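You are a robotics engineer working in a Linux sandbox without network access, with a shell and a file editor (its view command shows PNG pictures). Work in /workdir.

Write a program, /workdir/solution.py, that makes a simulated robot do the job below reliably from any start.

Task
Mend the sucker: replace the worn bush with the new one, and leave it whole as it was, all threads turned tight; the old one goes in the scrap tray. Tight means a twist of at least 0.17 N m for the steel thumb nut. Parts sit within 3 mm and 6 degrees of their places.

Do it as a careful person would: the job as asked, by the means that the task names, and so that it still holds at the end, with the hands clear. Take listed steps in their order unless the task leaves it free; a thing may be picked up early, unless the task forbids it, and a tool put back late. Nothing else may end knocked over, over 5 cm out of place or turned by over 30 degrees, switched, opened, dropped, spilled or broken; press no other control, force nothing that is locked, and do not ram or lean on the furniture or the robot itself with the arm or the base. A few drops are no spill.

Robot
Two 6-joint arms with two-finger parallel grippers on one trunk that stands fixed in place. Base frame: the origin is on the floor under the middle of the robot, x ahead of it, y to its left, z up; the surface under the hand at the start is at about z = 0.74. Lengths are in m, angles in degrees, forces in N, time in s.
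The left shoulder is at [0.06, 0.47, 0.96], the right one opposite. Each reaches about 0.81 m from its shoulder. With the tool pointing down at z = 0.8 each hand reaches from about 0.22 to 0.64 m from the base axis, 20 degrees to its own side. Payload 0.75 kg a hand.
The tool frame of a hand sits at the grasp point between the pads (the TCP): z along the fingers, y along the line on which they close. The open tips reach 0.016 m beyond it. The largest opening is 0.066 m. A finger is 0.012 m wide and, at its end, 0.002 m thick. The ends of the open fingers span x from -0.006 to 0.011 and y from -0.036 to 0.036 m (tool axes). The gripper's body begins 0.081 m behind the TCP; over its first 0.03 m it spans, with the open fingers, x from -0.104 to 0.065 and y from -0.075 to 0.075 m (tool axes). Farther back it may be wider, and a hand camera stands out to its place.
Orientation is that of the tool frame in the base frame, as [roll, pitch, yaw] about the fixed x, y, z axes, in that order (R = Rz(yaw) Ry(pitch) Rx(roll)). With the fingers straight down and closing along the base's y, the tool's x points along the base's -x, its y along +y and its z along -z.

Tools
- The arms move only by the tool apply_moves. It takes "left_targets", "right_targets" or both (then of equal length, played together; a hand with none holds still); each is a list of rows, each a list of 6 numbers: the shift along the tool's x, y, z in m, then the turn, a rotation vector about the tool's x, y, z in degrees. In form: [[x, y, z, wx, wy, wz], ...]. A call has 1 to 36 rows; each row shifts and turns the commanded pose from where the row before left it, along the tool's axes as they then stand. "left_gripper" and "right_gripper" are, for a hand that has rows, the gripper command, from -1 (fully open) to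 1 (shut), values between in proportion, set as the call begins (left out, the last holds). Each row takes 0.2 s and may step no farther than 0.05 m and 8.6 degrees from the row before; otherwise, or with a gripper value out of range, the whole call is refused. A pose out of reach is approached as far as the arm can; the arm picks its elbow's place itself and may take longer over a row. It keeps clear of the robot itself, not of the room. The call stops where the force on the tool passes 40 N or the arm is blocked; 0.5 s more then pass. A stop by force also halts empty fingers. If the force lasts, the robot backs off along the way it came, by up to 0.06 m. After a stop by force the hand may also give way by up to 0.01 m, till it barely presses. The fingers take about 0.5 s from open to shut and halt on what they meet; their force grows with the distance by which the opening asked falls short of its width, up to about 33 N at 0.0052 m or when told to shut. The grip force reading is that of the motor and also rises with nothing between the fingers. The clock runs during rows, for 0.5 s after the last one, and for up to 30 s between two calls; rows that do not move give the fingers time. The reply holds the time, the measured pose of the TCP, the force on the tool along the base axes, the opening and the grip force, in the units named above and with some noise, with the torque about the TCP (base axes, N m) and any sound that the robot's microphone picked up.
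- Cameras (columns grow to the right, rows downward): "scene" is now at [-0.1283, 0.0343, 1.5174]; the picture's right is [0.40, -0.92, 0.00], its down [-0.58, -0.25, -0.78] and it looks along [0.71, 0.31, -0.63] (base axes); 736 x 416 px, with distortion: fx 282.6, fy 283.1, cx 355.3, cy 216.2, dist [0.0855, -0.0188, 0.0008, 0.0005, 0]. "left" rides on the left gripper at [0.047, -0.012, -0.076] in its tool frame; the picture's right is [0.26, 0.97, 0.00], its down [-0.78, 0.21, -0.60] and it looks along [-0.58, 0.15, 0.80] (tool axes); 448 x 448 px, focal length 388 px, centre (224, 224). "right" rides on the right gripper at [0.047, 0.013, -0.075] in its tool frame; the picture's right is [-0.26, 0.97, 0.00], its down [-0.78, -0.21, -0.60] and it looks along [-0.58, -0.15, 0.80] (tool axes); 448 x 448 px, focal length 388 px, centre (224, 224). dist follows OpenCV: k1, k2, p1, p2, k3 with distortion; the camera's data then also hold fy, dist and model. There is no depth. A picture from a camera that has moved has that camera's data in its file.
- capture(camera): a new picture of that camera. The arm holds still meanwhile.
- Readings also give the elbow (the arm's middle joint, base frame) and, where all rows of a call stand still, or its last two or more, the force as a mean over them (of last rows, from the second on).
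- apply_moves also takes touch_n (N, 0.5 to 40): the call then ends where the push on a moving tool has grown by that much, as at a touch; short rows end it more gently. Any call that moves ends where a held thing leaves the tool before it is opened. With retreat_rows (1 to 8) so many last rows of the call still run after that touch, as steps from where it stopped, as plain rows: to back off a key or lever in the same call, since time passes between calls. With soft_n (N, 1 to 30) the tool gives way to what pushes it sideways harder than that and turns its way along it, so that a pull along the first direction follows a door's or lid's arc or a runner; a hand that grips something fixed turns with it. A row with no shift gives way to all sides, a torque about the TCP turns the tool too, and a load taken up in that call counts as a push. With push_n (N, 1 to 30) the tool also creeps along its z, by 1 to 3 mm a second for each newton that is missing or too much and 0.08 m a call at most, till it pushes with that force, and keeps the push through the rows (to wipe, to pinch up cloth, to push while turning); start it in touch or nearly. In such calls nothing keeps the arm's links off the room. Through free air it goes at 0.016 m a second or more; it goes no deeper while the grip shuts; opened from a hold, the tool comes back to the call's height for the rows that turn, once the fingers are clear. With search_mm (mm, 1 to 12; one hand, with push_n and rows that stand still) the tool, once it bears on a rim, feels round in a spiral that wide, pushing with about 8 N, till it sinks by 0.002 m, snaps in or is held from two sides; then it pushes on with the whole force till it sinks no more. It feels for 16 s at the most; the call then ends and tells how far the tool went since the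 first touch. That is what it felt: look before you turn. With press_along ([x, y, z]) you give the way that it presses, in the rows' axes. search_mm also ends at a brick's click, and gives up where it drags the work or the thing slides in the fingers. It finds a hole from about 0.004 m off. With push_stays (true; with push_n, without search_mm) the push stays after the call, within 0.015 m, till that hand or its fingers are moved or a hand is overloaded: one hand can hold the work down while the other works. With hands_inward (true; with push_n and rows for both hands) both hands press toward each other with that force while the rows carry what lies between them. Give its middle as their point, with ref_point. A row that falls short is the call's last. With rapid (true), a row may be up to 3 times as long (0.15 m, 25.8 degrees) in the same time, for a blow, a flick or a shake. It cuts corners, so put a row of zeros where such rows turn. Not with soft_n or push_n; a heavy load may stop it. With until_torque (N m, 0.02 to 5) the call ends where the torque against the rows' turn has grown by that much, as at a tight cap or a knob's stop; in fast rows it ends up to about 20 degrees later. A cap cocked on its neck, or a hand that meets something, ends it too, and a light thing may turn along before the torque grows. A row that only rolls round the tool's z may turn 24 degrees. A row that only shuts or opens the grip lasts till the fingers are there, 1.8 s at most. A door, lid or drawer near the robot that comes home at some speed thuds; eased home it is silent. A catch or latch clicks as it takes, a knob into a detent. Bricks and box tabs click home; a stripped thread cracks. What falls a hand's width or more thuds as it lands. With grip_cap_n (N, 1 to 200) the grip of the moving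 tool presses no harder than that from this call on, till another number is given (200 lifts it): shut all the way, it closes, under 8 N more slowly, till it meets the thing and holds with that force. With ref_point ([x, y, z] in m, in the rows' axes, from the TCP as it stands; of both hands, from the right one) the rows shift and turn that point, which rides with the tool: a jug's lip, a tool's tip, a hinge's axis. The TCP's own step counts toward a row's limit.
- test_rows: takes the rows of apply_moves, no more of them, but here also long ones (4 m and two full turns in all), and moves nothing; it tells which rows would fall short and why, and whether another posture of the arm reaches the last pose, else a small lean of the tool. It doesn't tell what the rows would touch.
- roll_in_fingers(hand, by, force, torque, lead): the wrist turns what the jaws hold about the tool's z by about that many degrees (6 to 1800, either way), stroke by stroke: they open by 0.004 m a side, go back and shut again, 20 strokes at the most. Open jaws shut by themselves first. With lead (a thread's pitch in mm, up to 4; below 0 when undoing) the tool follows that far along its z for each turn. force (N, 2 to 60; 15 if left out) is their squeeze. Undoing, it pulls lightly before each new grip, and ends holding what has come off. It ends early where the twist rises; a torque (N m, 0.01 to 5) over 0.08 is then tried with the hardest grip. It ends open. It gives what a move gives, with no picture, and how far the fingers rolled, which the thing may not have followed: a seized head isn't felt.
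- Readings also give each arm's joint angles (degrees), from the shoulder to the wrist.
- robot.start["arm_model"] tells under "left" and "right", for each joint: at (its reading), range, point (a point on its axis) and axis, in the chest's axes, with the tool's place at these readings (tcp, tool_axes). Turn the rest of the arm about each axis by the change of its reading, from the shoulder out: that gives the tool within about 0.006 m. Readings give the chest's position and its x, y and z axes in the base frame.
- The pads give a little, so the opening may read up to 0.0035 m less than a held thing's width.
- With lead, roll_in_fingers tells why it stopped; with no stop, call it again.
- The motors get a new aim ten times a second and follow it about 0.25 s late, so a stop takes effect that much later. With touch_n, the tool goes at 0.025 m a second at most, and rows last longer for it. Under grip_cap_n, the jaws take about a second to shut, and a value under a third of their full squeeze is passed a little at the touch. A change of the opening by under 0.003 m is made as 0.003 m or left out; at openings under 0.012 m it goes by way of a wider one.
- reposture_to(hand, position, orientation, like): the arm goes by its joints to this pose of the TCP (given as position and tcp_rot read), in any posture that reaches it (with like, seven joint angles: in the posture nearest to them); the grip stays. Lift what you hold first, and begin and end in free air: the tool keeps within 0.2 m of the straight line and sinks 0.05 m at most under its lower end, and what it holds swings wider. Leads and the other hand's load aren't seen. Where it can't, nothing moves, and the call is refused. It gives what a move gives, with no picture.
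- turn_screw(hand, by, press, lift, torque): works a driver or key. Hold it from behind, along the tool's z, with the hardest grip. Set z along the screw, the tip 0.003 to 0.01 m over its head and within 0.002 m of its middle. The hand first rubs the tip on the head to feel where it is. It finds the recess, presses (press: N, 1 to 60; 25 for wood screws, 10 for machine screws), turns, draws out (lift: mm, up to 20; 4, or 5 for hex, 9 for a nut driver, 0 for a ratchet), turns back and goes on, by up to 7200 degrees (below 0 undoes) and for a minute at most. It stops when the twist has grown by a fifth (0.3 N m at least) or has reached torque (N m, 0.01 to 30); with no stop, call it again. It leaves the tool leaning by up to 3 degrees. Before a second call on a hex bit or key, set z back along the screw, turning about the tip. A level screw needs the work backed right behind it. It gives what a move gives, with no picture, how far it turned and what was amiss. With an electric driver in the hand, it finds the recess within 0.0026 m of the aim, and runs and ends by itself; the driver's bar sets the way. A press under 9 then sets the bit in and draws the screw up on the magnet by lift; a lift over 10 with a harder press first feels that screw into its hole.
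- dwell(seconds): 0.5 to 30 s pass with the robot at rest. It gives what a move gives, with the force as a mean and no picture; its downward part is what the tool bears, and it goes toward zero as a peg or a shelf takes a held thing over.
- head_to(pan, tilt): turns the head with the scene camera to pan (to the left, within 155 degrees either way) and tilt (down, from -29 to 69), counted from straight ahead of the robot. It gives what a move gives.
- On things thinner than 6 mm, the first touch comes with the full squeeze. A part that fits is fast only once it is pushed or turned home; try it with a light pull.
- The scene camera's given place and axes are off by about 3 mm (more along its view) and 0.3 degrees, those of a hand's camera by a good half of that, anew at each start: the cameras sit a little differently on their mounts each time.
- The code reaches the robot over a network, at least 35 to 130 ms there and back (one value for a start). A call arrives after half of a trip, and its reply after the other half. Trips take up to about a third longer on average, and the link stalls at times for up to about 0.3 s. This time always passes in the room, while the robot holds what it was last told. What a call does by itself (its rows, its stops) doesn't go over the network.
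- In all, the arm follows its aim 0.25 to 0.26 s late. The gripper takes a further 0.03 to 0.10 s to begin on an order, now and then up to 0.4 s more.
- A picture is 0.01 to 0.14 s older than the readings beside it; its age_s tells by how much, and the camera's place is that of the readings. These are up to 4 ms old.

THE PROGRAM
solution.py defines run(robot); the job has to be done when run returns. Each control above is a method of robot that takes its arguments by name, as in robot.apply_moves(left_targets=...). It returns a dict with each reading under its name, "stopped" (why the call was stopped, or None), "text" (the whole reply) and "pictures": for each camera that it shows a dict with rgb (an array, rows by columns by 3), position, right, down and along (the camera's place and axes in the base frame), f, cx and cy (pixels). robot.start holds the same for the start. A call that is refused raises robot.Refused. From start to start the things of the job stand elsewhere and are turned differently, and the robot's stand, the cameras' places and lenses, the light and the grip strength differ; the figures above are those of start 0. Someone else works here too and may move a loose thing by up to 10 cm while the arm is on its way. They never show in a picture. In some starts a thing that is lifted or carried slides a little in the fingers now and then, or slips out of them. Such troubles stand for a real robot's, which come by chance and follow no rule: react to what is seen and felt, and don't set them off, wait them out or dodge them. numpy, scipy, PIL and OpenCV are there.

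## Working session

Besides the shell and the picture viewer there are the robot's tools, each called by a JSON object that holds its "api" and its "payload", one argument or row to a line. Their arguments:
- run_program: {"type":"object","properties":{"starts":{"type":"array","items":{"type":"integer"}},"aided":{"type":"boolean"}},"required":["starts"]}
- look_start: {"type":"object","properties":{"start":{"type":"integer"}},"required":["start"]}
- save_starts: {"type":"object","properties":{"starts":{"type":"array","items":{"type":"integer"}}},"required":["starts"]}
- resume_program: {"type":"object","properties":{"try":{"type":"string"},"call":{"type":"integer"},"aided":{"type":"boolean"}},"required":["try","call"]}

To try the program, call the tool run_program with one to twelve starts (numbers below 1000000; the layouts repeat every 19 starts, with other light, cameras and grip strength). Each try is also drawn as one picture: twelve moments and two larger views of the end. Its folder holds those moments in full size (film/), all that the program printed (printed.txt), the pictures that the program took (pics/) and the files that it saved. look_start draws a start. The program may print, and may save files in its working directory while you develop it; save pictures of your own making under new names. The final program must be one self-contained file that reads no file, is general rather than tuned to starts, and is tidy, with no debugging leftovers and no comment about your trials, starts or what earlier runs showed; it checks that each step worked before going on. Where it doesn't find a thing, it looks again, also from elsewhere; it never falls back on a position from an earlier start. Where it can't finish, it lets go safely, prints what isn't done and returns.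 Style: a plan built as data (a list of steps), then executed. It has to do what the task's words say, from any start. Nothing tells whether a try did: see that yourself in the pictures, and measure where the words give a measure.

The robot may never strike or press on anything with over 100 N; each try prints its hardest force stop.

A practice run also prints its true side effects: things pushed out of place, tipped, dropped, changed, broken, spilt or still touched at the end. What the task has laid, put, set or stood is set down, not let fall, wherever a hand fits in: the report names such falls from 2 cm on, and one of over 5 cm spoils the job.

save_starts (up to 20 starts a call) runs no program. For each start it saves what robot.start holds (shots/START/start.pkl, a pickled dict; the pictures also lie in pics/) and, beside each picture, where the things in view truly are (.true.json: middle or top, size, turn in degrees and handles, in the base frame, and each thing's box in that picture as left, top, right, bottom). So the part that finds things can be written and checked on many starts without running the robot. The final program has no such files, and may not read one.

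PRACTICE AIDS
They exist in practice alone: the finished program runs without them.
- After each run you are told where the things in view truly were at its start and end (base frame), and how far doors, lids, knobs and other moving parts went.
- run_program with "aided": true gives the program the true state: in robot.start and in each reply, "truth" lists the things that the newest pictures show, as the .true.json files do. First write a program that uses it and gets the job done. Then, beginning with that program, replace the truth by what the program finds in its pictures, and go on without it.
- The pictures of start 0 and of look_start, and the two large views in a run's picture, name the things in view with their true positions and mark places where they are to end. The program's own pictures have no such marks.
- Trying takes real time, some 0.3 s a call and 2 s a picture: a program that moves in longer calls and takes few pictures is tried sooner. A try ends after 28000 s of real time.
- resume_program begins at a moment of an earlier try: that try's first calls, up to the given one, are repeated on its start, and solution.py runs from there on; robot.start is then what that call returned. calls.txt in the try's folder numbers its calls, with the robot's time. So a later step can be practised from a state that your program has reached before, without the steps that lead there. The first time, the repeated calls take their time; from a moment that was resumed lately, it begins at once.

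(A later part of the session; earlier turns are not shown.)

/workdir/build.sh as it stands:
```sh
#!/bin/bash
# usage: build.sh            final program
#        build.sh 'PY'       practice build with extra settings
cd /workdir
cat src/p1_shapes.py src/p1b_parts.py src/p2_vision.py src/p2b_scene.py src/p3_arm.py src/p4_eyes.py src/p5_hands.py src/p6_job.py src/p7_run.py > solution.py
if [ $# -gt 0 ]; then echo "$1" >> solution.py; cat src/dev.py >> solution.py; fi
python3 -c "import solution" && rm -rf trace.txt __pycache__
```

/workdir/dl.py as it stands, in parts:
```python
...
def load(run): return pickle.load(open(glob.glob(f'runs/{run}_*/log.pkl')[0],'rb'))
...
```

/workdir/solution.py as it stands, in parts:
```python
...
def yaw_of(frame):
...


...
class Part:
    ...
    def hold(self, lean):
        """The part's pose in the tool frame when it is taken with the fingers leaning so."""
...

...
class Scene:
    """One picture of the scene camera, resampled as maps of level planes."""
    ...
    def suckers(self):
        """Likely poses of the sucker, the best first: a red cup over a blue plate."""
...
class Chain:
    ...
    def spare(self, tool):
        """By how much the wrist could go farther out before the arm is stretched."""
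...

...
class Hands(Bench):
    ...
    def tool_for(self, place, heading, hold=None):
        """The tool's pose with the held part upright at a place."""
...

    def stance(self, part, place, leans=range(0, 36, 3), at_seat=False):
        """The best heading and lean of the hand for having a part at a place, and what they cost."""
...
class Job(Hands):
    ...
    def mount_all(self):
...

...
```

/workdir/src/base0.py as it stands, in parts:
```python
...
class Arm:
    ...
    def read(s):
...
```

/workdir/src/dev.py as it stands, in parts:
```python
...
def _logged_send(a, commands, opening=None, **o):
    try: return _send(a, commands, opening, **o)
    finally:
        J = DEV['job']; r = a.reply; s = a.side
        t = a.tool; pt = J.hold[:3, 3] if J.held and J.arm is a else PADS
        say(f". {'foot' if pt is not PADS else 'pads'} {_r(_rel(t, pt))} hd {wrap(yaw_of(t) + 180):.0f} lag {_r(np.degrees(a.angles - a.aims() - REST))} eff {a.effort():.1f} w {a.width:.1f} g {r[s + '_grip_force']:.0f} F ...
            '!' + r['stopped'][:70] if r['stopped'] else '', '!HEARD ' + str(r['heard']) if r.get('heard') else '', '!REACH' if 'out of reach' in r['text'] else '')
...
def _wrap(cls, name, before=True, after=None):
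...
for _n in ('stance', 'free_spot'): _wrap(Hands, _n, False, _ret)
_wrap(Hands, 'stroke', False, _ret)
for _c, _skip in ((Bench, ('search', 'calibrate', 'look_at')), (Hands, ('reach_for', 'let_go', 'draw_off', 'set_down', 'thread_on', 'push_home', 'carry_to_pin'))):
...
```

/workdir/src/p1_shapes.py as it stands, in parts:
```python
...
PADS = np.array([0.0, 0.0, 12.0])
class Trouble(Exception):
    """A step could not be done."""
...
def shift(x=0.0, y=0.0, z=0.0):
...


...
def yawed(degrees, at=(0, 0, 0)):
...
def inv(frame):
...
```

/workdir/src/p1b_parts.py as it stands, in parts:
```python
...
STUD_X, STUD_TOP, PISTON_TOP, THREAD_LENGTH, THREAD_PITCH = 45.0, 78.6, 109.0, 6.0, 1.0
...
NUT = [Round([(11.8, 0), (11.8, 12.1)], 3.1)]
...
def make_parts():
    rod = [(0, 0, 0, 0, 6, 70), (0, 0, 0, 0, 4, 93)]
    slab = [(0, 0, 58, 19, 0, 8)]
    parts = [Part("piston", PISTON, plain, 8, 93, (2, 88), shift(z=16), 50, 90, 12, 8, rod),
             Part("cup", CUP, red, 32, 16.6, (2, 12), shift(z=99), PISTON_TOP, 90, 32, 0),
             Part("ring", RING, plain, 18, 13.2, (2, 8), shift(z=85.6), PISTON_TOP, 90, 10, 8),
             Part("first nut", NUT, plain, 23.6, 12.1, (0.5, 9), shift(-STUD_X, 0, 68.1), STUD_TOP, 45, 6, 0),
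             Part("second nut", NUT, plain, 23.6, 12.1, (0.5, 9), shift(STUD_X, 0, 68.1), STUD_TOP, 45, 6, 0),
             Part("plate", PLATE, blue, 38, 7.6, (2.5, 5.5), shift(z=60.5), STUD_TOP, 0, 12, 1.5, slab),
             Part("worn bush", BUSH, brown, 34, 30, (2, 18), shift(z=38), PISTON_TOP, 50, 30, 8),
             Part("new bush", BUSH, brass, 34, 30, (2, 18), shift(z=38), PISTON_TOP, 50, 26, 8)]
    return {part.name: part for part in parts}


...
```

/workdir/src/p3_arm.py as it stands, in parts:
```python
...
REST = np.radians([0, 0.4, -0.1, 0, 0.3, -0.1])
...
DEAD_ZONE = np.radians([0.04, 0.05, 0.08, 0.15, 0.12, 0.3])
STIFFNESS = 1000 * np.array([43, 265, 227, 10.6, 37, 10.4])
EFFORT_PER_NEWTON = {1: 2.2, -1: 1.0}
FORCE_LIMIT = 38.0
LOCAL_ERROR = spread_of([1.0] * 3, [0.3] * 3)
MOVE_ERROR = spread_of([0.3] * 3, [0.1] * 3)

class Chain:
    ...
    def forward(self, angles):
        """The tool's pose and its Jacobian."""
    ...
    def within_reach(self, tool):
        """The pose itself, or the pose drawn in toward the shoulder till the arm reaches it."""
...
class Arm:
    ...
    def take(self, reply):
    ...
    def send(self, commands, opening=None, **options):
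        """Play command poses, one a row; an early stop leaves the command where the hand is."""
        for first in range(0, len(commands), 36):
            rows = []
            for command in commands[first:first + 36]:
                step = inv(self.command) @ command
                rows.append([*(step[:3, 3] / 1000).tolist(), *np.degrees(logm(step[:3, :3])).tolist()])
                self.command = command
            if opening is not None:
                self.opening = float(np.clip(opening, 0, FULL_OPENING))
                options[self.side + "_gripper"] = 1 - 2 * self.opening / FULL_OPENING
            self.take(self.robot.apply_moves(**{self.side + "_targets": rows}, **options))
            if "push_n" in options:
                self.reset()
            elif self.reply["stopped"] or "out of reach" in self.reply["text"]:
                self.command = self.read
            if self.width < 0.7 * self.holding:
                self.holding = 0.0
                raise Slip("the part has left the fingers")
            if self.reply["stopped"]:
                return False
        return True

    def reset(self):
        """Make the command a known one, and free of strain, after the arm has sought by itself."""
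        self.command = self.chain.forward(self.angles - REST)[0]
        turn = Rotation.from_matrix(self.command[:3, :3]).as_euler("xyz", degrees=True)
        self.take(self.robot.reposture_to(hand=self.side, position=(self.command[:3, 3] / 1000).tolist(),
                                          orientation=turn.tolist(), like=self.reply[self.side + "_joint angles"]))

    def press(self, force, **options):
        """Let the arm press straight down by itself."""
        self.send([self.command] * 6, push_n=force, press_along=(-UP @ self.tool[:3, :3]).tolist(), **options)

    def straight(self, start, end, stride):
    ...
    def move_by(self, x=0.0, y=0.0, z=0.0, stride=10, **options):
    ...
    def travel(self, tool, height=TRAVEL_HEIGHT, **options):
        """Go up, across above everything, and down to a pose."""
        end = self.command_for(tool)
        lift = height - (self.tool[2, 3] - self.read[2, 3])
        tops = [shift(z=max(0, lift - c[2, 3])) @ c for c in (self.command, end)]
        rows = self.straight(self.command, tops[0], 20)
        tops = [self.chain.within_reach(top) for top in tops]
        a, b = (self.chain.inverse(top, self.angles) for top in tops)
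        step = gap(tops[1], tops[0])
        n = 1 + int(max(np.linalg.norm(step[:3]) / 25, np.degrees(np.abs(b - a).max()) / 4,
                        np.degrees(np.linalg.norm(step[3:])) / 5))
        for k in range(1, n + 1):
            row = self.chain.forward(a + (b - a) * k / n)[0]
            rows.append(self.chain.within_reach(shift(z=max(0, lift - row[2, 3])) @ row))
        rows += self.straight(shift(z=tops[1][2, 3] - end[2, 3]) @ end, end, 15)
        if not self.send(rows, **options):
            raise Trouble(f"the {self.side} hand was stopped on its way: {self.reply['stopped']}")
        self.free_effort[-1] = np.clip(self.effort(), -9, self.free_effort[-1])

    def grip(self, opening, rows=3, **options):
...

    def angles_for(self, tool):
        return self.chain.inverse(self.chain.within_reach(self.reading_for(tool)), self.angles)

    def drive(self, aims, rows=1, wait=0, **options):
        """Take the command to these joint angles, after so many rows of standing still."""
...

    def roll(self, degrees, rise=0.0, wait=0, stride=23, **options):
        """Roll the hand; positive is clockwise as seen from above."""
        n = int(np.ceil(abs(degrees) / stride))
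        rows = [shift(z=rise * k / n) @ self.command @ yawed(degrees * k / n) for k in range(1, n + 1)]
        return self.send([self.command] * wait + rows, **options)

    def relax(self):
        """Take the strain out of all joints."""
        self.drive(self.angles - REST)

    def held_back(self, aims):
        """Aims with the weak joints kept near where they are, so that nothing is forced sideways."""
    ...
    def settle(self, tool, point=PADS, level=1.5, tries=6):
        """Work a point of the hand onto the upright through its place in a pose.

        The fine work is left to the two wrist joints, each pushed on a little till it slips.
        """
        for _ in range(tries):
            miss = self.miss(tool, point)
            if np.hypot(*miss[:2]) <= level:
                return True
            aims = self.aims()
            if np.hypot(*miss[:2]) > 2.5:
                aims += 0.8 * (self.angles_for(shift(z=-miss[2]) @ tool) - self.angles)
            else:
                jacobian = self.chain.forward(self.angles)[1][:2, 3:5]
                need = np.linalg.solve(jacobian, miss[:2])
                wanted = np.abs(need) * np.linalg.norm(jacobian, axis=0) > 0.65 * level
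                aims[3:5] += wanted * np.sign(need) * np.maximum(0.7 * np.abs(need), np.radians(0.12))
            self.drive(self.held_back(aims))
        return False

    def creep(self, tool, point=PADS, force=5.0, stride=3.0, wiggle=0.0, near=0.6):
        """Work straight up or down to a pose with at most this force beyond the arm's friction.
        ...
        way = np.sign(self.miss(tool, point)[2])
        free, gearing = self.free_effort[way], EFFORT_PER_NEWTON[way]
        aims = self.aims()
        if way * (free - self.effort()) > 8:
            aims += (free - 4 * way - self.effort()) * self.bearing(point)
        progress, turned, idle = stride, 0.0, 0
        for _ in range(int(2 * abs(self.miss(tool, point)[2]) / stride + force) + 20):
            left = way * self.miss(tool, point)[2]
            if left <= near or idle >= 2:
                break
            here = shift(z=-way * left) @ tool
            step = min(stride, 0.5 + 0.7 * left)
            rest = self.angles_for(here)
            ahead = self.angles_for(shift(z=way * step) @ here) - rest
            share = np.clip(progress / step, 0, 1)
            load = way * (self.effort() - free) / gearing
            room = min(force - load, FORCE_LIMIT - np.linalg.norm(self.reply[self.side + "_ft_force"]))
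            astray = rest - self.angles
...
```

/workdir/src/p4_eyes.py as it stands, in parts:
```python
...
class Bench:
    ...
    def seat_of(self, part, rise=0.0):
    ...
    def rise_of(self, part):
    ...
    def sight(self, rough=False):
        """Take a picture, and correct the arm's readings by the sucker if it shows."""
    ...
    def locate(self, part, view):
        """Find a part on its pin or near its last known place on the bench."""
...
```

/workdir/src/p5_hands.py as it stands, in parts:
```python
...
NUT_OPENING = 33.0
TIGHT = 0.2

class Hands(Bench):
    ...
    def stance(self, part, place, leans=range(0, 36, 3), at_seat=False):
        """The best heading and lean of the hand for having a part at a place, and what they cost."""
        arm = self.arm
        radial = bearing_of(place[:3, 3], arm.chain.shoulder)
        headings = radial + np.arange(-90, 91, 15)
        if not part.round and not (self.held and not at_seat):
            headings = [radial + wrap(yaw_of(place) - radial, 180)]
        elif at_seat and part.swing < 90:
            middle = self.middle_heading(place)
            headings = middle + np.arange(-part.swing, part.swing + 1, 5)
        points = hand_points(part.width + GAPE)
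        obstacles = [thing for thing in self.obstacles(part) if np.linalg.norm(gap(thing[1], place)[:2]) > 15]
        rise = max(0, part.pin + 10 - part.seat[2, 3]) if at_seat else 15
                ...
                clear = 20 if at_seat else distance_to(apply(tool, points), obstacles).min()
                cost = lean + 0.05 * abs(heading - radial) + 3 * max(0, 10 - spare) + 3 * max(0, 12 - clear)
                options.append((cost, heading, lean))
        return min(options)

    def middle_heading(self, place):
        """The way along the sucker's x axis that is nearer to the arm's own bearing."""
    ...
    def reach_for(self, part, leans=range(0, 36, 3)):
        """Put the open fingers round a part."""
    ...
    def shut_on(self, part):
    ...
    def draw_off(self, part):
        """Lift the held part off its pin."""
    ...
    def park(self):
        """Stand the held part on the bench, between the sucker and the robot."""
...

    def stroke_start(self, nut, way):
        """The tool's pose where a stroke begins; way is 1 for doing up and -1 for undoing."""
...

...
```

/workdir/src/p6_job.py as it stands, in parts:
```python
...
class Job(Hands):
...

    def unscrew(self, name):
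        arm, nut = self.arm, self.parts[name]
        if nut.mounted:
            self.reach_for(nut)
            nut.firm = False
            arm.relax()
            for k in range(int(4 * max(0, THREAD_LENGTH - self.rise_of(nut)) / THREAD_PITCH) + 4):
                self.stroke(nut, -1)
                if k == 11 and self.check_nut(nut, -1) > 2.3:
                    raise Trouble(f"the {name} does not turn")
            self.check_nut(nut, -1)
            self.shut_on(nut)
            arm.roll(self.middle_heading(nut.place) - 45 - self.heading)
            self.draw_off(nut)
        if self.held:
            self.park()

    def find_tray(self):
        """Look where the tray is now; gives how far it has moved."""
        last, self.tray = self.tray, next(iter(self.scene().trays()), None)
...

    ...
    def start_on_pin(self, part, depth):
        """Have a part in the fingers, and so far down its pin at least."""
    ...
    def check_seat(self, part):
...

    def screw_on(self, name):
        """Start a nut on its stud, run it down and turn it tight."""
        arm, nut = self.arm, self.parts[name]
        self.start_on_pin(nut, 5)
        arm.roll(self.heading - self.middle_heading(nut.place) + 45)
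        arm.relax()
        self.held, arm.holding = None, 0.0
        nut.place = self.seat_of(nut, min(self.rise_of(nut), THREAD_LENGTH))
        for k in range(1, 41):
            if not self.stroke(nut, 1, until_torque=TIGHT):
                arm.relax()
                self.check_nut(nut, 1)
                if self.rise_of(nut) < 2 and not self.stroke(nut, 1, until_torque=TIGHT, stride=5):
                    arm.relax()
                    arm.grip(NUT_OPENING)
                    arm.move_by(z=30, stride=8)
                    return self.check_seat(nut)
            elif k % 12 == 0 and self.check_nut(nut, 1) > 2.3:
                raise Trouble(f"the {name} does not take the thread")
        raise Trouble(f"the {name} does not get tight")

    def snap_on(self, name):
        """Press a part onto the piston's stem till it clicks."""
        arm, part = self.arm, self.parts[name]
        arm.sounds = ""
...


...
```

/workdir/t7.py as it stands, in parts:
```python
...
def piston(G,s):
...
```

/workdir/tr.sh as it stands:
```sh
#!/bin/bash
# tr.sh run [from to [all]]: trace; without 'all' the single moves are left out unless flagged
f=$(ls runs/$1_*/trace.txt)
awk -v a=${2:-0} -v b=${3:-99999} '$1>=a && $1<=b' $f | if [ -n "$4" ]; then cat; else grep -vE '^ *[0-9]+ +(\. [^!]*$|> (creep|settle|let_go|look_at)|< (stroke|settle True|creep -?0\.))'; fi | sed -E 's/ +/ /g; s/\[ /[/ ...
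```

```bash
cd /workdir && ./build.sh && cat > t16.py <<'E'
exec(open('solution.py').read())
import pickle
class R: pass
seen=set()
for s in range(19):
    r=R(); r.start=pickle.load(open(f'shots/{s}/start.pkl','rb'))
    J=Job(r); J.sucker=Scene(r.start['pictures']['scene']).suckers()
    if not J.sucker: print(s,'none'); continue
    J.sucker=J.sucker[0]; J.mount_all()
    out=[]
    for n in ('cup','first nut','second nut','plate','worn bush'):
        p=J.parts[n]; c,h,l=J.stance(p,p.place,at_seat=True)
        out.append(f"{n.split()[0]} {l} sp{J.arm.chain.spare(J.tool_for(p.place,h,p.hold(0))):.0f}")
    print(s,J.sucker[:2,3].round(),round(yaw_of(J.sucker)),'|'.join(out))
E
python3 t16.py
```

```text
0 [503. 258.] -44 cup 0 sp97|first 0 sp146|second 0 sp62|plate 0 sp104|worn 0 sp105
1 [537. 167.] -94 cup 0 sp25|first 0 sp51|second 3 sp9|plate 0 sp32|worn 0 sp32
2 [505. 263.] -46 cup 0 sp98|first 0 sp146|second 0 sp63|plate 0 sp105|worn 0 sp106
3 [544. 120.] -90 cup 6 sp-7|first 0 sp25|second 12 sp-28|plate 6 sp0|worn 6 sp0
4 [541. 177.] -90 cup 0 sp27|first 0 sp55|second 3 sp9|plate 0 sp34|worn 0 sp34
5 [543. 170.] -92 cup 0 sp22|first 0 sp50|second 3 sp5|plate 0 sp29|worn 0 sp29
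6 [531. 174.] -90 cup 0 sp34|first 0 sp63|second 0 sp16|plate 0 sp41|worn 0 sp41
7 [537. 163.] -92 cup 0 sp23|first 0 sp51|second 3 sp6|plate 0 sp30|worn 0 sp31
8 [536. 118.] -90 cup 6 sp-1|first 0 sp31|second 12 sp-22|plate 6 sp5|worn 6 sp6
9 [577. 256.] -46 cup 0 sp30|first 0 sp77|second 6 sp-5|plate 0 sp36|worn 0 sp37
10 [541. 172.] -90 cup 0 sp24|first 0 sp53|second 3 sp6|plate 0 sp31|worn 0 sp32
11 [541. 166.] -90 cup 0 sp21|first 0 sp50|second 3 sp2|plate 0 sp28|worn 0 sp28
12 [541. 120.] -90 cup 6 sp-5|first 0 sp27|second 12 sp-26|plate 6 sp2|worn 6 sp2
13 [590. 222.] -92 cup 3 sp6|first 0 sp28|second 6 sp-7|plate 0 sp13|worn 3 sp13
14 [512. 255.] -44 cup 0 sp89|first 0 sp138|second 0 sp53|plate 0 sp96|worn 0 sp97
15 [544. 169.] -90 cup 0 sp20|first 0 sp49|second 3 sp2|plate 0 sp27|worn 0 sp27
16 [545. 122.] -92 cup 6 sp-6|first 0 sp24|second 12 sp-26|plate 6 sp0|worn 6 sp1
17 [548. 170.] -92 cup 0 sp18|first 0 sp45|second 3 sp1|plate 0 sp25|worn 0 sp25
18 [531. 164.] -92 cup 0 sp29|first 0 sp57|second 3 sp11|plate 0 sp36|worn 0 sp36
```

```bash
cd /workdir
cat > ed.py <<'E'
def sub(path, old, new, count=1):
    path='src/'+path; s=open(path).read(); assert s.count(old)>=1, (path, old); open(path,'w').write(s.replace(old,new,count))
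def cut(path, first, last, new):
    path='src/'+path; s=open(path).read(); a=s.index(first); b=s.index(last,a+1) if last else len(s); open(path,'w').write(s[:a]+new+s[b:])
A,E4,H,J,P,V,S='p3_arm.py','p4_eyes.py','p5_hands.py','p6_job.py','p1b_parts.py','p2_vision.py','p2b_scene.py'
E
python3 - <<'E'
from ed import *
cut(A,'            if "push_n" in options:','            if self.width < 0.7','''            stopped = self.reply["stopped"]
            if stopped or "push_n" in options or "out of reach" in self.reply["text"]:
                self.reset()
''')
sub(A,'''            if self.reply["stopped"]:
                return False''','''            if stopped:
                return False''')
sub(A,'''f"the {self.side} hand was stopped on its way: {self.reply['stopped']}"''','f"the {self.side} hand was stopped on its way"')
cut(A,'    def reset(self)','    def press','''    def reset(self):
        """Make the command a known one, and free of strain, after the arm has stopped or sought by itself."""
        self.command = self.chain.within_reach(self.chain.forward(self.angles - REST)[0])
        turn = Rotation.from_matrix(self.command[:3, :3]).as_euler("xyz", degrees=True)
        try:
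            self.take(self.robot.reposture_to(hand=self.side, position=(self.command[:3, 3] / 1000).tolist(),
                                              orientation=turn.tolist(), like=self.reply[self.side + "_joint angles"]))
        except self.robot.Refused:
            self.command = self.read

''')
sub(A,'''    def angles_for(self''','''    def twisting(self):
        """The clockwise twist, in N m, that the wrist spends on its friction and on the work."""
        by_lag = np.radians(yaw_of(inv(self.read) @ self.command)) * STIFFNESS[5] / 1000
        return (by_lag - self.read[:3, 2] @ self.reply[self.side + "_torque"]) / 2

    def angles_for(self''')
sub(A,'37, 10.4]','37, 8.5]')
cut(A,'    def roll(self','    def relax','''    def roll(self, degrees, rise=0.0, wait=0, **options):
        """Roll the hand; positive is clockwise as seen from above."""
        n = int(np.ceil(abs(degrees) / 23))
        rows = [shift(z=rise * k / n) @ self.command @ yawed(degrees * k / n) for k in range(1, n + 1)]
        return self.send([self.command] * wait + rows, **options)

    def roll_to(self, tool, opening):
        """Set the fingers, then roll to a pose near by, with no strain in the joints."""
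        end = self.chain.forward(self.angles_for(tool) - REST)[0]
        degrees = yaw_of(inv(self.command) @ end)
        n = int(np.ceil(abs(degrees) / 23))
        rolls = [end @ yawed(degrees * (k / n - 1)) for k in range(1, n + 1)]
        return self.send([self.command] + self.straight(self.command, end @ yawed(-degrees), 5) + rolls, opening)

''')
sub(A,'''            if np.hypot(*miss[:2]) <= level:
                return True
''','''            if not level < np.hypot(*miss[:2]) < ASTRAY:
                break
''')
sub(A,'''            self.drive(self.held_back(aims))
        return False
''','''            self.drive(self.held_back(aims))
''')
sub(A,'''            if left <= near or idle >= 2:
''','''            if np.hypot(*self.miss(tool, point)[:2]) > ASTRAY:
                raise Trouble(f"the {self.side} hand has been forced off its way")
            if left <= near or idle >= 2:
''')
sub(A,'FORCE_LIMIT = 38.0\n','FORCE_LIMIT = 38.0\nASTRAY = 25.0\n')
sub(P,'STUD_TOP, 45, 6, 0','STUD_TOP, 35, 6, 0',2)
sub(H,'''                cost = lean + 0.05 * abs(heading - radial) + 3 * max(0, 10 - spare) + 3 * max(0, 12 - clear)
''','''                cost = lean + 0.05 * abs(heading - easiest) + 3 * max(0, 10 - spare) + 3 * max(0, 12 - clear)
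''')
sub(H,'''        headings = radial + np.arange(-90, 91, 15)
''','''        easiest, headings = radial, radial + np.arange(-90, 91, 15)
''')
sub(H,'''            headings = middle + np.arange(-part.swing, part.swing + 1, 5)
''','''            headings = middle + np.arange(-part.swing, part.swing + 1, 5)
            easiest = middle if part.shapes is NUT else radial
''')
cut(H,'    def stroke_start',None,'''    def sweep(self, nut):
        """How far the hand may roll either way at a nut without meeting the piston."""
        return min(45, 65 - abs(self.heading - self.middle_heading(nut.place)))

    def steady(self, nut, roll):
        """Have the open hand round a nut, rolled by so much and without strain."""
        arm = self.arm
        tool = self.tool_for(self.seat_of(nut, self.rise_of(nut)), self.heading, nut.hold(self.lean)) @ yawed(roll)
        arm.roll_to(tool, NUT_OPENING)
        for _ in range(3):
            miss = arm.miss(tool, PADS)
            level = -2.5 < miss[2] < 3 + min(1.5, self.rise_of(nut))
            if level and np.hypot(*miss[:2]) < 3:
                return
            if not level:
                arm.creep(tool, force=2, stride=2, near=2)
            arm.settle(tool, tries=4)
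            arm.relax()

    def stroke(self, nut, way, squeeze=0.0):
        """Turn a nut by one stroke of the wrist; way is 1 for doing up and -1 for undoing."""
        turn = 2 * way * self.sweep(nut)
        self.steady(nut, -turn / 2)
        rise = np.clip(self.rise_of(nut) - THREAD_PITCH * turn / 360, 0, THREAD_LENGTH)
        self.arm.roll(turn, rise - self.rise_of(nut), wait=2, opening=squeeze)
        nut.place = self.seat_of(nut, rise)

    def strokes_for(self, nut, length):
        return int(np.ceil(max(0, length) / THREAD_PITCH * 180 / self.sweep(nut)))

    def check_nut(self, nut):
        """Open the fingers and look how high a nut stands; gives by how much that is more than thought."""
        expected = self.rise_of(nut)
        self.steady(nut, 0)
        if not self.locate(nut, self.sight()):
            raise Trouble(f"the {nut.name} is not on its stud")
        return self.rise_of(nut) - expected

    def tighten(self, nut):
        """Turn a nut on in small steps with the hardest grip; gives the highest twist that it took."""
        arm = self.arm
        self.steady(nut, -25)
        arm.roll(8)
        free, highest = arm.twisting(), 0.0
        arm.grip(0)
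        for _ in range(10):
            arm.roll(3.5)
            highest = max(highest, arm.twisting() - free)
            if highest >= TIGHT:
                break
        arm.grip(NUT_OPENING)
        return highest
''')
sub(H,'TIGHT = 0.2','TIGHT, TIGHT_ENOUGH = 0.27, 0.21')
cut(J,'    def unscrew','    def find_tray','''    def unscrew(self, name):
        """Run a nut up its thread, lift it off and stand it on the bench."""
        arm, nut = self.arm, self.parts[name]
        if nut.mounted:
            self.reach_for(nut)
            nut.firm = False
            for k in range(self.strokes_for(nut, THREAD_LENGTH + 0.9 - min(self.rise_of(nut), THREAD_LENGTH))):
                self.stroke(nut, -1)
                if k == self.strokes_for(nut, 3) and self.check_nut(nut) < -2.3:
                    raise Trouble(f"the {name} does not turn")
            self.check_nut(nut)
            self.steady(nut, 12)
            self.shut_on(nut)
            arm.roll(-12)
            self.draw_off(nut)
        if self.held:
            self.park()

''')
cut(J,'    def screw_on','    def snap_on','''    def screw_on(self, name):
        """Start a nut on its stud, run it down with a light grip, and turn it tight."""
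        arm, nut = self.arm, self.parts[name]
        self.start_on_pin(nut, 5)
        light = arm.width - 1
        arm.roll(self.sweep(nut))
        arm.relax()
        self.held, arm.holding = None, 0.0
        nut.place = self.seat_of(nut, min(self.rise_of(nut), THREAD_LENGTH))
        strokes, twists = self.strokes_for(nut, self.rise_of(nut) + 0.3), []
        for k in range(strokes):
            self.stroke(nut, 1, light)
            if k == self.strokes_for(nut, 3) and self.check_nut(nut) > 2.3:
                raise Trouble(f"the {name} does not take the thread")
        for _ in range(8):
            twists.append(self.tighten(nut))
            if twists[-1] >= TIGHT or sum(twist >= TIGHT_ENOUGH for twist in twists) >= 2:
                arm.move_by(z=30, stride=8)
                return self.check_seat(nut)
            for _ in range(2 * (twists[-1] < 0.12)):
                self.stroke(nut, 1, light)
        raise Trouble(f"the {name} does not get tight")

''')
sub('dev.py',"_wrap(Hands, 'stroke', False, _ret)","_wrap(Hands, 'tighten', True, _ret)")
sub('dev.py',"""Tz {r[s + '_torque'][2]}",""","""Tz {r[s + '_torque'][2]} tw {a.twisting():.2f}",""")
E
./build.sh 'RESUME=("020","end",11)'
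```

```text
(no output)
```

{"api": "resume_program", "payload": {
  "try": "020_start0",
  "call": 546,
  "aided": true
}}

```text
start 0: the program ran to its end; ended at 1328 s after 601 calls; force stops 1, the hardest at 40 N; side effects: none; picture: runs/026_start0/film.png
truly, at the start (base frame, m): sucker piston middle [0.509, 0.255, 0.802], turned -45.0 degrees; new bush middle [0.333, 0.271, 0.755], turned 20.0 degrees; blue cover plate middle [0.509, 0.255, 0.804], turned -45.0 degrees; white spacer ring middle [0.509, 0.255, 0.832], turned -45.0 degrees; steel thumb nut middle [0.477, 0.286, 0.814], turned -45.0 degrees; steel thumb nut middle [0.541, 0.223, 0.814], turned -45.0 degrees; red sucker cup middle [0.509, 0.255, 0.847], turned -45.0 degrees; worn bush middle [0.509, 0.255, 0.793], turned -45.0 degrees; scrap tray top [0.516, -0.134, 0.744], turned -56.0 degrees; scrap tray middle [0.516, -0.134, 0.752], turned -56.0 degrees
truly, at the end (base frame, m): blue cover plate middle [0.509, 0.255, 0.804], turned -45.0 degrees; white spacer ring middle [0.509, 0.254, 0.832], turned -39.0 degrees; steel thumb nut middle [0.477, 0.286, 0.814], turned 165.0 degrees; steel thumb nut middle [0.541, 0.223, 0.814], turned 35.0 degrees; red sucker cup middle [0.399, 0.348, 0.748], turned -39.0 degrees; worn bush middle [0.52, -0.126, 0.759], turned -105.0 degrees; scrap tray top [0.516, -0.134, 0.744], turned -56.0 degrees; scrap tray middle [0.516, -0.134, 0.752], turned -56.0 degrees; leaflet middle [0.749, 0.534, 0.873], turned -44.0 degrees
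11 screw_on ('second nut',) @546; 12 screw_on ('first nut',) @639; 13 put_on ('ring',) @1099; 14 snap_on ('cup',) @1137; [1147: the fingers missed the cup] py", line 1257, in carry_to_pin
    self.pick_up(part, range(lean, 36, 3))
    ~~~~~~~~~~~~^^^^^^^^^^^^^^^^^^^^^^^^^^
  File "solution.py", line 1161, in pick_up
    self.shut_on(part)
    ~~~~~~~~~~~~^^^^^^
  File "solution.py", line 1145, in shut_on
    raise Slip(f"the fingers missed the {part.name}")
<run_path>.Slip: the fingers missed the cup


calls 1147 pictures 28 real 648 clock 1328.5
```

```bash
cd /workdir && ./tr.sh 026 564 622;  ./tr.sh 026 622 640 all | cut -c1-140; ./tr.sh 026 640 780 | head -70
```

```text
 570 < see_held second nut 0.57/72 moved [-0.1 -0.1 0.1] [0.5 -2. -0. ] foot [45.7 0.2 73.9] tilt 2.0 | true [45. 0.] foot 74 tilt 0
 570 < sight 0.71/49 corr [-0.4 -0.2 -0.4] [0.1 -0.1 -0. ]
 576 < creep 1.53
 576 < settle None
 604 < sight 0.67/32 LOOSE corr [0. 0. 0.] [0. 0. 0.]
 604 < locate second nut True 0.57/112 foot [44.7 -0.5 71.8] mid [44.6 -0.5] tilt 0.9 | true [45. 0.] foot 71 tilt 0
 622 . pads [45.5 -1. 76.1] hd -89 lag [0.1 0.1 0.2 0.1 -0.3 0.5] eff 6.2 w 22.7 g 10 F [3. -2. 4.] Tz 0.04 tw 0.04 
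 623 . pads [46.4 0.2 75.7] hd 0 lag [-0. 0.2 0.2 0.1 -0.6 -0.3] eff 6.8 w 32.7 g 0 F [-0. -1. 0.] Tz 0.03 tw -0.01 
 624 . pads [45.7 -1.2 75.4] hd -89 lag [0. 0.1 0.3 0.3 -0.5 0.5] eff 6.2 w 22.7 g 10 F [-2. 0. 3.] Tz 0.08 tw 0.08 
 625 . pads [45.7 -0.2 75.4] hd -0 lag [-0. 0.1 0.4 0.2 -0.6 -0.6] eff 6.0 w 32.7 g 0 F [3. -2. 0.] Tz 0.0 tw -0.05 
 626 . pads [46.2 -1.6 75.5] hd -89 lag [0.1 0.2 0.1 0.3 -0.4 0.5] eff 6.7 w 23.0 g 14 F [-9. 4. 0.] Tz 0.03 tw 0.05 
 627 . pads [45.4 0.1 75.3] hd 0 lag [0. 0.1 0.3 -0. -0.5 -0.3] eff 6.2 w 32.9 g 0 F [-6. 2. 0.] Tz -0.02 tw -0.04 
 628 . pads [45.9 -1.4 75.6] hd -89 lag [0.1 0.1 0.3 0.2 -0.5 0.9] eff 5.5 w 23.2 g 13 F [-3. 0. 3.] Tz 0.08 tw 0.09 
 628 > tighten second nut
 629 . pads [45.4 0.7 75.6] hd -20 lag [-0.1 0.1 0.3 -0. -0.5 -0.5] eff 5.8 w 33.2 g 0 F [-7. 5. 1.] Tz -0.01 tw -0.06 
 630 . pads [45.8 0.3 76.1] hd -27 lag [-0.1 0.1 0.1 0.1 -0.3 0.1] eff 6.2 w 33.2 g 0 F [-17. 9. 1.] Tz 0.05 tw 0.04 
 631 . pads [45.9 -0.2 76.3] hd -27 lag [-0. 0.1 0.1 0.1 -0.3 0.2] eff 6.1 w 22.7 g 33 F [2. -2. 2.] Tz 0.06 tw 0.03 
 632 . pads [46.4 -0.1 76.2] hd -30 lag [-0. 0.1 0.1 0.1 -0.4 1.2] eff 6.1 w 22.7 g 33 F [8. -5. 5.] Tz 0.14 tw 0.14 
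 633 . pads [46.1 -0.3 76.2] hd -34 lag [-0. 0.2 -0.1 0.2 -0.2 0.9] eff 6.8 w 22.4 g 33 F [-7. 5. -0.] Tz 0.21 tw 0.16 
 634 . pads [46.7 0. 75.9] hd -37 lag [-0. 0.1 0.1 0.2 -0.6 1.4] eff 6.2 w 22.4 g 33 F [11. -7. 5.] Tz 0.18 tw 0.18 
 635 . pads [46.6 -0.2 76. ] hd -40 lag [-0. 0.2 -0. 0.3 -0.4 2. ] eff 6.9 w 22.4 g 33 F [-11. 5. 1.] Tz 0.31 tw 0.31 
 636 . pads [46.7 -0.3 76. ] hd -42 lag [-0. 0.2 0. 0.3 -0.5 2.9] eff 6.6 w 22.4 g 32 F [5. -4. 3.] Tz 0.47 tw 0.44 
 637 . pads [46.5 0.6 75.9] hd -45 lag [-0. 0.2 0. 0. -0.5 0. ] eff 6.6 w 33.5 g 0 F [-7. 3. 1.] Tz -0.03 tw -0.01 
 637 < tighten 0.40
 638 . pads [41.1 -1.5 89.4] hd -45 lag [-0. 1.4 1. -0.1 -0.9 0. ] eff 17.4 w 33.5 g 0 F [1. -1. -7.] Tz -0.04 tw -0.03 
 639 < sight 0.75/75 corr [0.2 -0. -0.6] [-0. 0. -0.]
 639 < locate second nut True 0.73/86 foot [45. -0.2 68.5] mid [45. -0.2] tilt 0.1 | true [45. 0.] foot 68 tilt 0
 639 == 12 @call 639 clock 827.2
 639 ##### screw_on first nut
 639 > carry_to_pin first nut
 639 < stance (0.00,-44.61,0)
 639 > reach_for first nut 
 639 < stance (0.00,-38.58,0)
 640 . pads [-41.5 -114.5 38.7] hd -39 lag [-0.3 -0.1 -0.7 0.1 -0.2 -0.5] eff 5.3 w 38.3 g 0 F [2. -1. 5.] Tz 0.05 tw 0.01 
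 641 < sight 0.00/0 LOOSE corr [0. 0. 0.] [0. 0. 0.]
 641 < locate first nut True 0.75/112 foot [-47.3 -116.6 -0.3] mid [-47.4 -116.6] tilt 0.8 | true [-47. -117.] foot 0 tilt 0
 643 < sight 0.00/0 LOOSE corr [0. 0. 0.] [0. 0. 0.]
 643 < locate first nut True 0.62/112 foot [-47.5 -116.6 0.3] mid [-47.6 -116.6] tilt 0.3 | true [-47. -117.] foot 0 tilt 0
 644 < creep -2.38
 650 < settle None
 654 < see_held first nut 0.55/69 moved [2.2 0.3 -0.1] [0.6 -1.4 0. ] foot [-48.4 -117. 15.2] tilt 1.4 | true [-48. -117.] foot 16 tilt 0
 654 < sight 0.00/0 LOOSE corr [0. 0. 0.] [0. 0. 0.]
 654 < stance (0.00,-44.61,0)
 655 > thread_on first nut 5
 656 < see_held first nut 0.61/69 moved [0.2 -0.1 -0.3] [0.6 -0. 0. ] foot [-42. -0.3 91.9] tilt 0.8 | true [-43. -1.] foot 93 tilt 1
 656 < sight 0.71/290 corr [0.3 -0.1 -0.6] [-0.1 -0.1 0.1]
 659 < creep -1.38
 660 < see_held first nut 0.63/69 moved [-0. 0. -0.] [0.3 -0. 0. ] foot [-44.9 -1. 81. ] tilt 0.2 | true [-45. -1.] foot 82 tilt 2
 660 < sight 0.70/271 corr [-0. -0.1 -0.2] [-0. -0.1 -0.1]
 666 < creep 2.84
 667 < see_held first nut 0.60/69 moved [-0. 0. 0.] [-0. -0.2 -0. ] foot [-45.1 -0.8 76.4] tilt 0.5 | true [-45. -1.] foot 78 tilt 3
 667 < sight 0.67/257 corr [-0.1 -0.1 -0. ] [-0. -0. -0.1]
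 667 > press 6 search_mm=5
 668 ! apply_moves HEARD None stopped in row 6 (left hand): it sank and bears again, or is held from two sides; the commanded pose is now the measured
 669 < press None
 670 < see_held first nut 0.65/69 moved [-0.5 -0. 1. ] [-0. -2.8 -0. ] foot [-44. 0.3 72.7] tilt 2.2 | true [-45. -1.] foot 74 tilt 0
 670 < sight 0.69/229 corr [0. 0.1 0.1] [0. -0. 0.]
 676 < creep 9.12
 676 < settle None
 682 < creep 8.79
 682 < settle None
 691 < settle None
 719 < sight 0.66/242 corr [0.2 -0.3 -0.3] [0. -0. 0.1]
 719 < locate first nut True 0.63/112 foot [-43.9 -0. 69.4] mid [-44. 0.1] tilt 1.9 | true [-45. -1.] foot 71 tilt 0
 728 < creep 2.15
 728 < settle None
 734 < creep 5.35
 734 < settle None
 739 < creep 5.86
 739 < settle None
 747 < creep 4.60
 749 < settle None
 755 < creep 3.41
 756 < settle None
 761 < creep 4.70
 761 < settle None
 769 < creep 3.84
 769 < settle None
 774 < creep 4.34
 774 < settle None
 779 < creep 4.45
 779 < settle None
```

```bash
cd /workdir && ./tr.sh 026 667 700 all | cut -c1-140; echo ...; ./tr.sh 026 717 736 all | cut -c1-140; grep -E "tighten" runs/026_start0/trace.txt
```

```text
 667 < see_held first nut 0.60/69 moved [-0. 0. 0.] [-0. -0.2 -0. ] foot [-45.1 -0.8 76.4] tilt 0.5 | true [-45. -1.] foot 78 tilt 3
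 667 < sight 0.67/257 corr [-0.1 -0.1 -0. ] [-0. -0. -0.1]
 667 > press 6 search_mm=5
 668 ! apply_moves HEARD None stopped in row 6 (left hand): it sank and bears again, or is held from two sides; the commanded pose is now th
 669 . foot [-43.9 0.2 71.6] hd -46 lag [-0. 0. -0. 0. 0. 0.1] eff 6.1 w 22.4 g 33 F [7. -3. 7.] Tz 0.04 tw 0.01 
 669 < press None
 670 < see_held first nut 0.65/69 moved [-0.5 -0. 1. ] [-0. -2.8 -0. ] foot [-44. 0.3 72.7] tilt 2.2 | true [-45. -1.] foot 74 tilt 0
 670 < sight 0.69/229 corr [0. 0.1 0.1] [0. -0. 0.]
 671 . foot [-44. -0.8 72.5] hd -90 lag [0.2 0. 0.1 -0.1 0.2 0.9] eff 6.2 w 22.4 g 33 F [1. -2. 8.] Tz 0.06 tw 0.09 
 672 . foot [-44.1 -0.8 72.5] hd -90 lag [0. -0. 0. -0. -0. -0.1] eff 5.9 w 22.4 g 33 F [5. -2. 8.] Tz 0.02 tw -0.00 
 673 . pads [-46. -2.7 72.7] hd -0 lag [0.2 1.1 -0. 0.2 -0.1 -0.8] eff 17.6 w 33.5 g 0 F [12. -6. -2.] Tz -0.05 tw -0.10 
 673 > creep @[-44.5 0. 93.7] force=2 stride=2 near=2
 674 . pads [-46.1 -2.6 72.7] hd 0 lag [0.3 1.4 -0. 0.3 0.1 -0.3] eff 20.1 w 33.5 g 0 F [8. -5. -4.] Tz 0.05 tw -0.02 
 675 . pads [-44.8 0.4 72.6] hd 1 lag [0.2 1.4 0.1 0.2 -0.2 0. ] eff 20.1 w 33.5 g 0 F [15. -7. -3.] Tz 0.03 tw -0.01 
 676 . pads [-44.6 0.8 72.6] hd 1 lag [0.1 1.4 0.1 0.2 -0.3 0.4] eff 20.4 w 33.5 g 0 F [13. -7. -4.] Tz 0.06 tw 0.03 
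 676 < creep 9.12
 676 > settle @[-44.5 0. 93.7] tries=4
 676 < settle None
 677 . pads [-44.5 0.8 72.5] hd 1 lag [0. 0. -0. 0. 0. 0.] eff 6.4 w 33.2 g 0 F [5. -3. 6.] Tz 0.03 tw -0.00 
 677 > creep @[-44.5 0. 93.7] force=2 stride=2 near=2
 678 . pads [-44.5 0.8 72.4] hd 1 lag [-0. 0.7 0.5 0.3 -0.4 0.1] eff 13.5 w 33.5 g 0 F [-2. 1. -1.] Tz 0.09 tw 0.06 
 679 . pads [-44.6 0.8 72.5] hd 0 lag [0. 1.3 0.7 0.5 -0.3 -0.2] eff 18.8 w 33.5 g 0 F [3. -1. -5.] Tz 0.1 tw 0.04 
 680 . pads [-44.7 1.3 72.9] hd 0 lag [0.1 1.4 0.9 0. -0.4 0.2] eff 19.9 w 33.5 g 0 F [4. -1. -6.] Tz 0.04 tw 0.01 
 681 . pads [-44.5 1. 72.9] hd 0 lag [0.2 1.4 1. -0.2 -0.5 0.3] eff 20.6 w 33.5 g 0 F [0. 0. -8.] Tz -0.05 tw -0.03 
 682 . pads [-44.5 1. 72.9] hd 0 lag [0.2 1.4 0.9 -0.2 -0.5 0.3] eff 20.4 w 33.5 g 0 F [-0. -0. -8.] Tz -0.04 tw -0.03 
 682 < creep 8.79
 682 > settle @[-44.5 0. 93.7] tries=4
 682 < settle None
 683 . pads [-44.1 1. 72.7] hd 0 lag [-0. 0. 0. 0.1 -0.2 0.1] eff 6.2 w 33.2 g 0 F [6. -3. 9.] Tz 0.01 tw -0.00 
 683 > creep @[-44.5 0. 93.7] force=2 stride=2 near=2
 684 . pads [-44.2 1.1 72.7] hd 0 lag [0. 0.8 0.5 0.1 -0.6 0.3] eff 14.0 w 33.2 g 0 F [5. -2. 0.] Tz 0.0 tw 0.01 
 685 . pads [-44.2 1. 72.8] hd 0 lag [0.1 1.2 0.8 0.2 -0.7 0.2] eff 18.5 w 33.5 g 0 F [5. -2. -7.] Tz 0.04 tw 0.02 
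 686 . pads [-44.9 0.9 73.2] hd 0 lag [0.1 1.4 1. -0. -0.6 0.1] eff 20.3 w 33.5 g 0 F [1. -1. -7.] Tz 0.04 tw 0.01 
 687 . pads [-44.7 0.6 73.8] hd 0 lag [0.1 1.4 1. -0.2 -0.6 0.1] eff 20.1 w 33.5 g 0 F [3. -0. -7.] Tz -0.06 tw -0.05 
 688 . pads [-44.5 0.8 75. ] hd 0 lag [0.2 1.3 1.1 -0.4 -0.8 0.3] eff 19.2 w 33.5 g 0 F [4. -2. -6.] Tz -0.09 tw -0.07 
 689 . pads [-44.8 -1. 76.6] hd 1 lag [0.2 1.4 1.1 -0.1 -0.5 0.3] eff 20.1 w 33.5 g 0 F [-1. 0. -9.] Tz -0.07 tw -0.04 
 690 . pads [-45.1 -1.3 78.4] hd 1 lag [0.2 1.4 1.2 0. -0.4 0.3] eff 20.1 w 33.5 g 0 F [-0. -0. -8.] Tz -0.05 tw -0.03 
 691 . pads [-43.5 -0.3 80.8] hd 1 lag [0.3 1.5 1. 0. -0.4 0.3] eff 21.2 w 33.5 g 0 F [-1. -1. -8.] Tz 0.05 tw 0.02 
 691 < creep 0.90
 691 > settle @[-44.5 0. 93.7] tries=4
 691 < settle None
 692 . pads [-43.9 -0.5 80.3] hd 0 lag [0. -0. 0.1 -0. -0.1 -0.1] eff 5.9 w 33.5 g 0 F [3. -2. 4.] Tz 0.07 tw 0.01 
 693 . pads [-45.3 -0.5 79.1] hd -89 lag [-0.1 -0.1 0.5 0.1 -0.3 0.4] eff 5.2 w 22.7 g 10 F [1. -0. 3.] Tz 0.04 tw 0.05 
 694 . pads [-46.3 -0.5 78.4] hd 0 lag [0. 0.1 0.5 -0.1 -0.4 -0.3] eff 7.0 w 32.7 g 0 F [6. -3. 2.] Tz 0.03 tw -0.03 
 695 . pads [-46.1 0.3 78.3] hd -89 lag [-0.1 0.1 0.4 -0. -0.4 0.7] eff 7.2 w 22.7 g 10 F [1. 0. 0.] Tz 0.1 tw 0.09 
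 696 . pads [-46.2 -0. 78.3] hd 0 lag [-0.1 0.1 0.4 -0.1 -0.4 -0.2] eff 7.3 w 32.7 g 0 F [1. -1. 2.] Tz 0.0 tw -0.03 
 697 . pads [-45.9 0.1 78.2] hd -89 lag [-0.1 0.1 0.4 -0. -0.4 0.8] eff 7.3 w 22.7 g 9 F [-0. 1. 2.] Tz 0.03 tw 0.06 
 698 . pads [-45.3 0.2 78.1] hd -0 lag [0. 0.1 0.5 -0.2 -0.7 -0.3] eff 7.0 w 32.7 g 0 F [1. -0. 3.] Tz -0.06 tw -0.08 
 699 . pads [-45.2 -0.5 77.9] hd -89 lag [0. 0.1 0.4 -0.1 -0.5 0.5] eff 7.5 w 22.7 g 9 F [2. -1. 2.] Tz -0.02 tw 0.00 
 700 . pads [-45.6 -0.8 78.1] hd 0 lag [0. 0.1 0.5 -0. -0.5 -0.2] eff 6.8 w 32.7 g 0 F [2. -1. 2.] Tz -0.03 tw -0.04 
...
 717 . pads [-45.7 -0.2 74.4] hd -89 lag [-0.1 0.2 0.5 0.1 -0.6 0.7] eff 8.5 w 22.7 g 10 F [2. -0. 3.] Tz 0.07 tw 0.08 
 718 . pads [-45.9 0.3 74.2] hd -45 lag [-0.1 0.3 0.5 -0.1 -0.7 -0.1] eff 8.7 w 32.7 g 0 F [-1. 2. 1.] Tz 0.08 tw 0.03 
 719 < sight 0.66/242 corr [0.2 -0.3 -0.3] [0. -0. 0.1]
 719 < locate first nut True 0.63/112 foot [-43.9 -0. 69.4] mid [-44. 0.1] tilt 1.9 | true [-45. -1.] foot 71 tilt 0
 720 . pads [-45.9 -0.1 74.3] hd 0 lag [-0.1 0.3 0.5 0. -0.6 -0.3] eff 8.7 w 32.7 g 0 F [-2. 1. 3.] Tz -0.09 tw -0.08 
 721 . pads [-45.7 0.1 74.1] hd -89 lag [-0.1 0.3 0.4 0.1 -0.6 0.4] eff 9.0 w 22.7 g 9 F [-1. 2. 3.] Tz 0.11 tw 0.08 
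 722 . pads [-45.7 0.4 73.5] hd 0 lag [-0.1 0.3 0.5 -0. -0.8 -0.2] eff 9.4 w 32.7 g 0 F [-0. 1. 3.] Tz -0.05 tw -0.05 
 722 > creep @[-44.5 0. 90.1] force=2 stride=2 near=2
 723 . pads [-46.3 0.2 73.8] hd 0 lag [-0.1 0.5 0.6 -0.1 -0.7 -0. ] eff 10.7 w 32.7 g 0 F [-8. 3. 2.] Tz -0.04 tw -0.02 
 724 . pads [-45. 0.6 75.6] hd 0 lag [-0.2 0.8 0.6 0.1 -0.4 0. ] eff 14.2 w 32.7 g 0 F [-9. 6. -1.] Tz 0.02 tw 0.02 
 725 . pads [-43.8 1.4 76. ] hd 1 lag [-0.2 1.1 0.6 0.1 -0.7 0.2] eff 16.9 w 32.7 g 0 F [2. 0. -4.] Tz 0.08 tw 0.06 
 726 . pads [-44.8 1. 76. ] hd 0 lag [-0.2 1.5 0.7 0.2 -0.5 0.1] eff 21.3 w 32.7 g 0 F [6. -2. -3.] Tz 0.09 tw 0.05 
 727 . pads [-44.8 1. 76. ] hd 0 lag [-0.2 1.4 0.7 0.2 -0.5 0.1] eff 20.4 w 32.7 g 0 F [5. -2. -4.] Tz 0.09 tw 0.05 
 728 . pads [-44.7 0.6 76. ] hd 0 lag [-0.2 1.5 0.6 0. -0.4 0.1] eff 20.8 w 32.7 g 0 F [4. -1. -4.] Tz 0.1 tw 0.04 
 728 < creep 2.15
 728 > settle @[-44.5 0. 90.1] tries=4
 728 < settle None
 729 . pads [-43.6 1. 73.5] hd 0 lag [-0. 0.3 0.1 0.1 -0.6 0. ] eff 8.8 w 32.7 g 0 F [1. -1. 4.] Tz 0.04 tw 0.01 
 729 > creep @[-44.5 0. 90.1] force=2 stride=2 near=2
 730 . pads [-44.4 0.7 72.7] hd 0 lag [-0. 0.6 0.2 0. -0.9 0.1] eff 11.8 w 32.7 g 0 F [8. -4. 3.] Tz 0.07 tw 0.03 
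 731 . pads [-44.4 0.8 72.7] hd 0 lag [0.1 1.1 0.4 -0.1 -0.9 0.3] eff 17.1 w 32.7 g 0 F [6. -2. -1.] Tz 0.03 tw 0.03 
 732 . pads [-44.5 0.2 72.8] hd -0 lag [0.1 1.5 0.5 0.1 -0.8 -0. ] eff 20.7 w 32.7 g 0 F [6. -3. -4.] Tz -0.08 tw -0.07 
 733 . pads [-44.5 0.2 72.8] hd -0 lag [0.1 1.4 0.5 0. -0.8 -0. ] eff 20.6 w 32.7 g 0 F [9. -5. -5.] Tz -0.02 tw -0.05 
 734 . pads [-44.5 0.2 72.8] hd -0 lag [0.1 1.4 0.5 0. -0.8 -0. ] eff 20.4 w 32.7 g 0 F [9. -4. -5.] Tz -0.02 tw -0.04 
 734 < creep 5.35
 734 > settle @[-44.5 0. 90.1] tries=4
 734 < settle None
 735 . pads [-43.8 0.3 72.2] hd -0 lag [0. 0. 0.1 0. -0.3 0. ] eff 6.4 w 32.4 g 0 F [2. -1. 11.] Tz 0.01 tw -0.01 
 735 > creep @[-44.5 0. 90.1] force=2 stride=2 near=2
 736 . pads [-43.8 0.3 72.2] hd -0 lag [0.1 0.8 0.5 0.2 -0.6 -0.2] eff 14.0 w 32.7 g 0 F [7. -4. 4.] Tz 0.02 tw -0.02 
 628 > tighten second nut
 637 < tighten 0.40
 853 > tighten first nut
 890 < tighten 0.15
 890 > tighten first nut
 921 < tighten 0.22
 921 > tighten first nut
 955 < tighten 0.10
 997 > tighten first nut
1029 < tighten 0.11
1073 > tighten first nut
1097 < tighten 0.42
```

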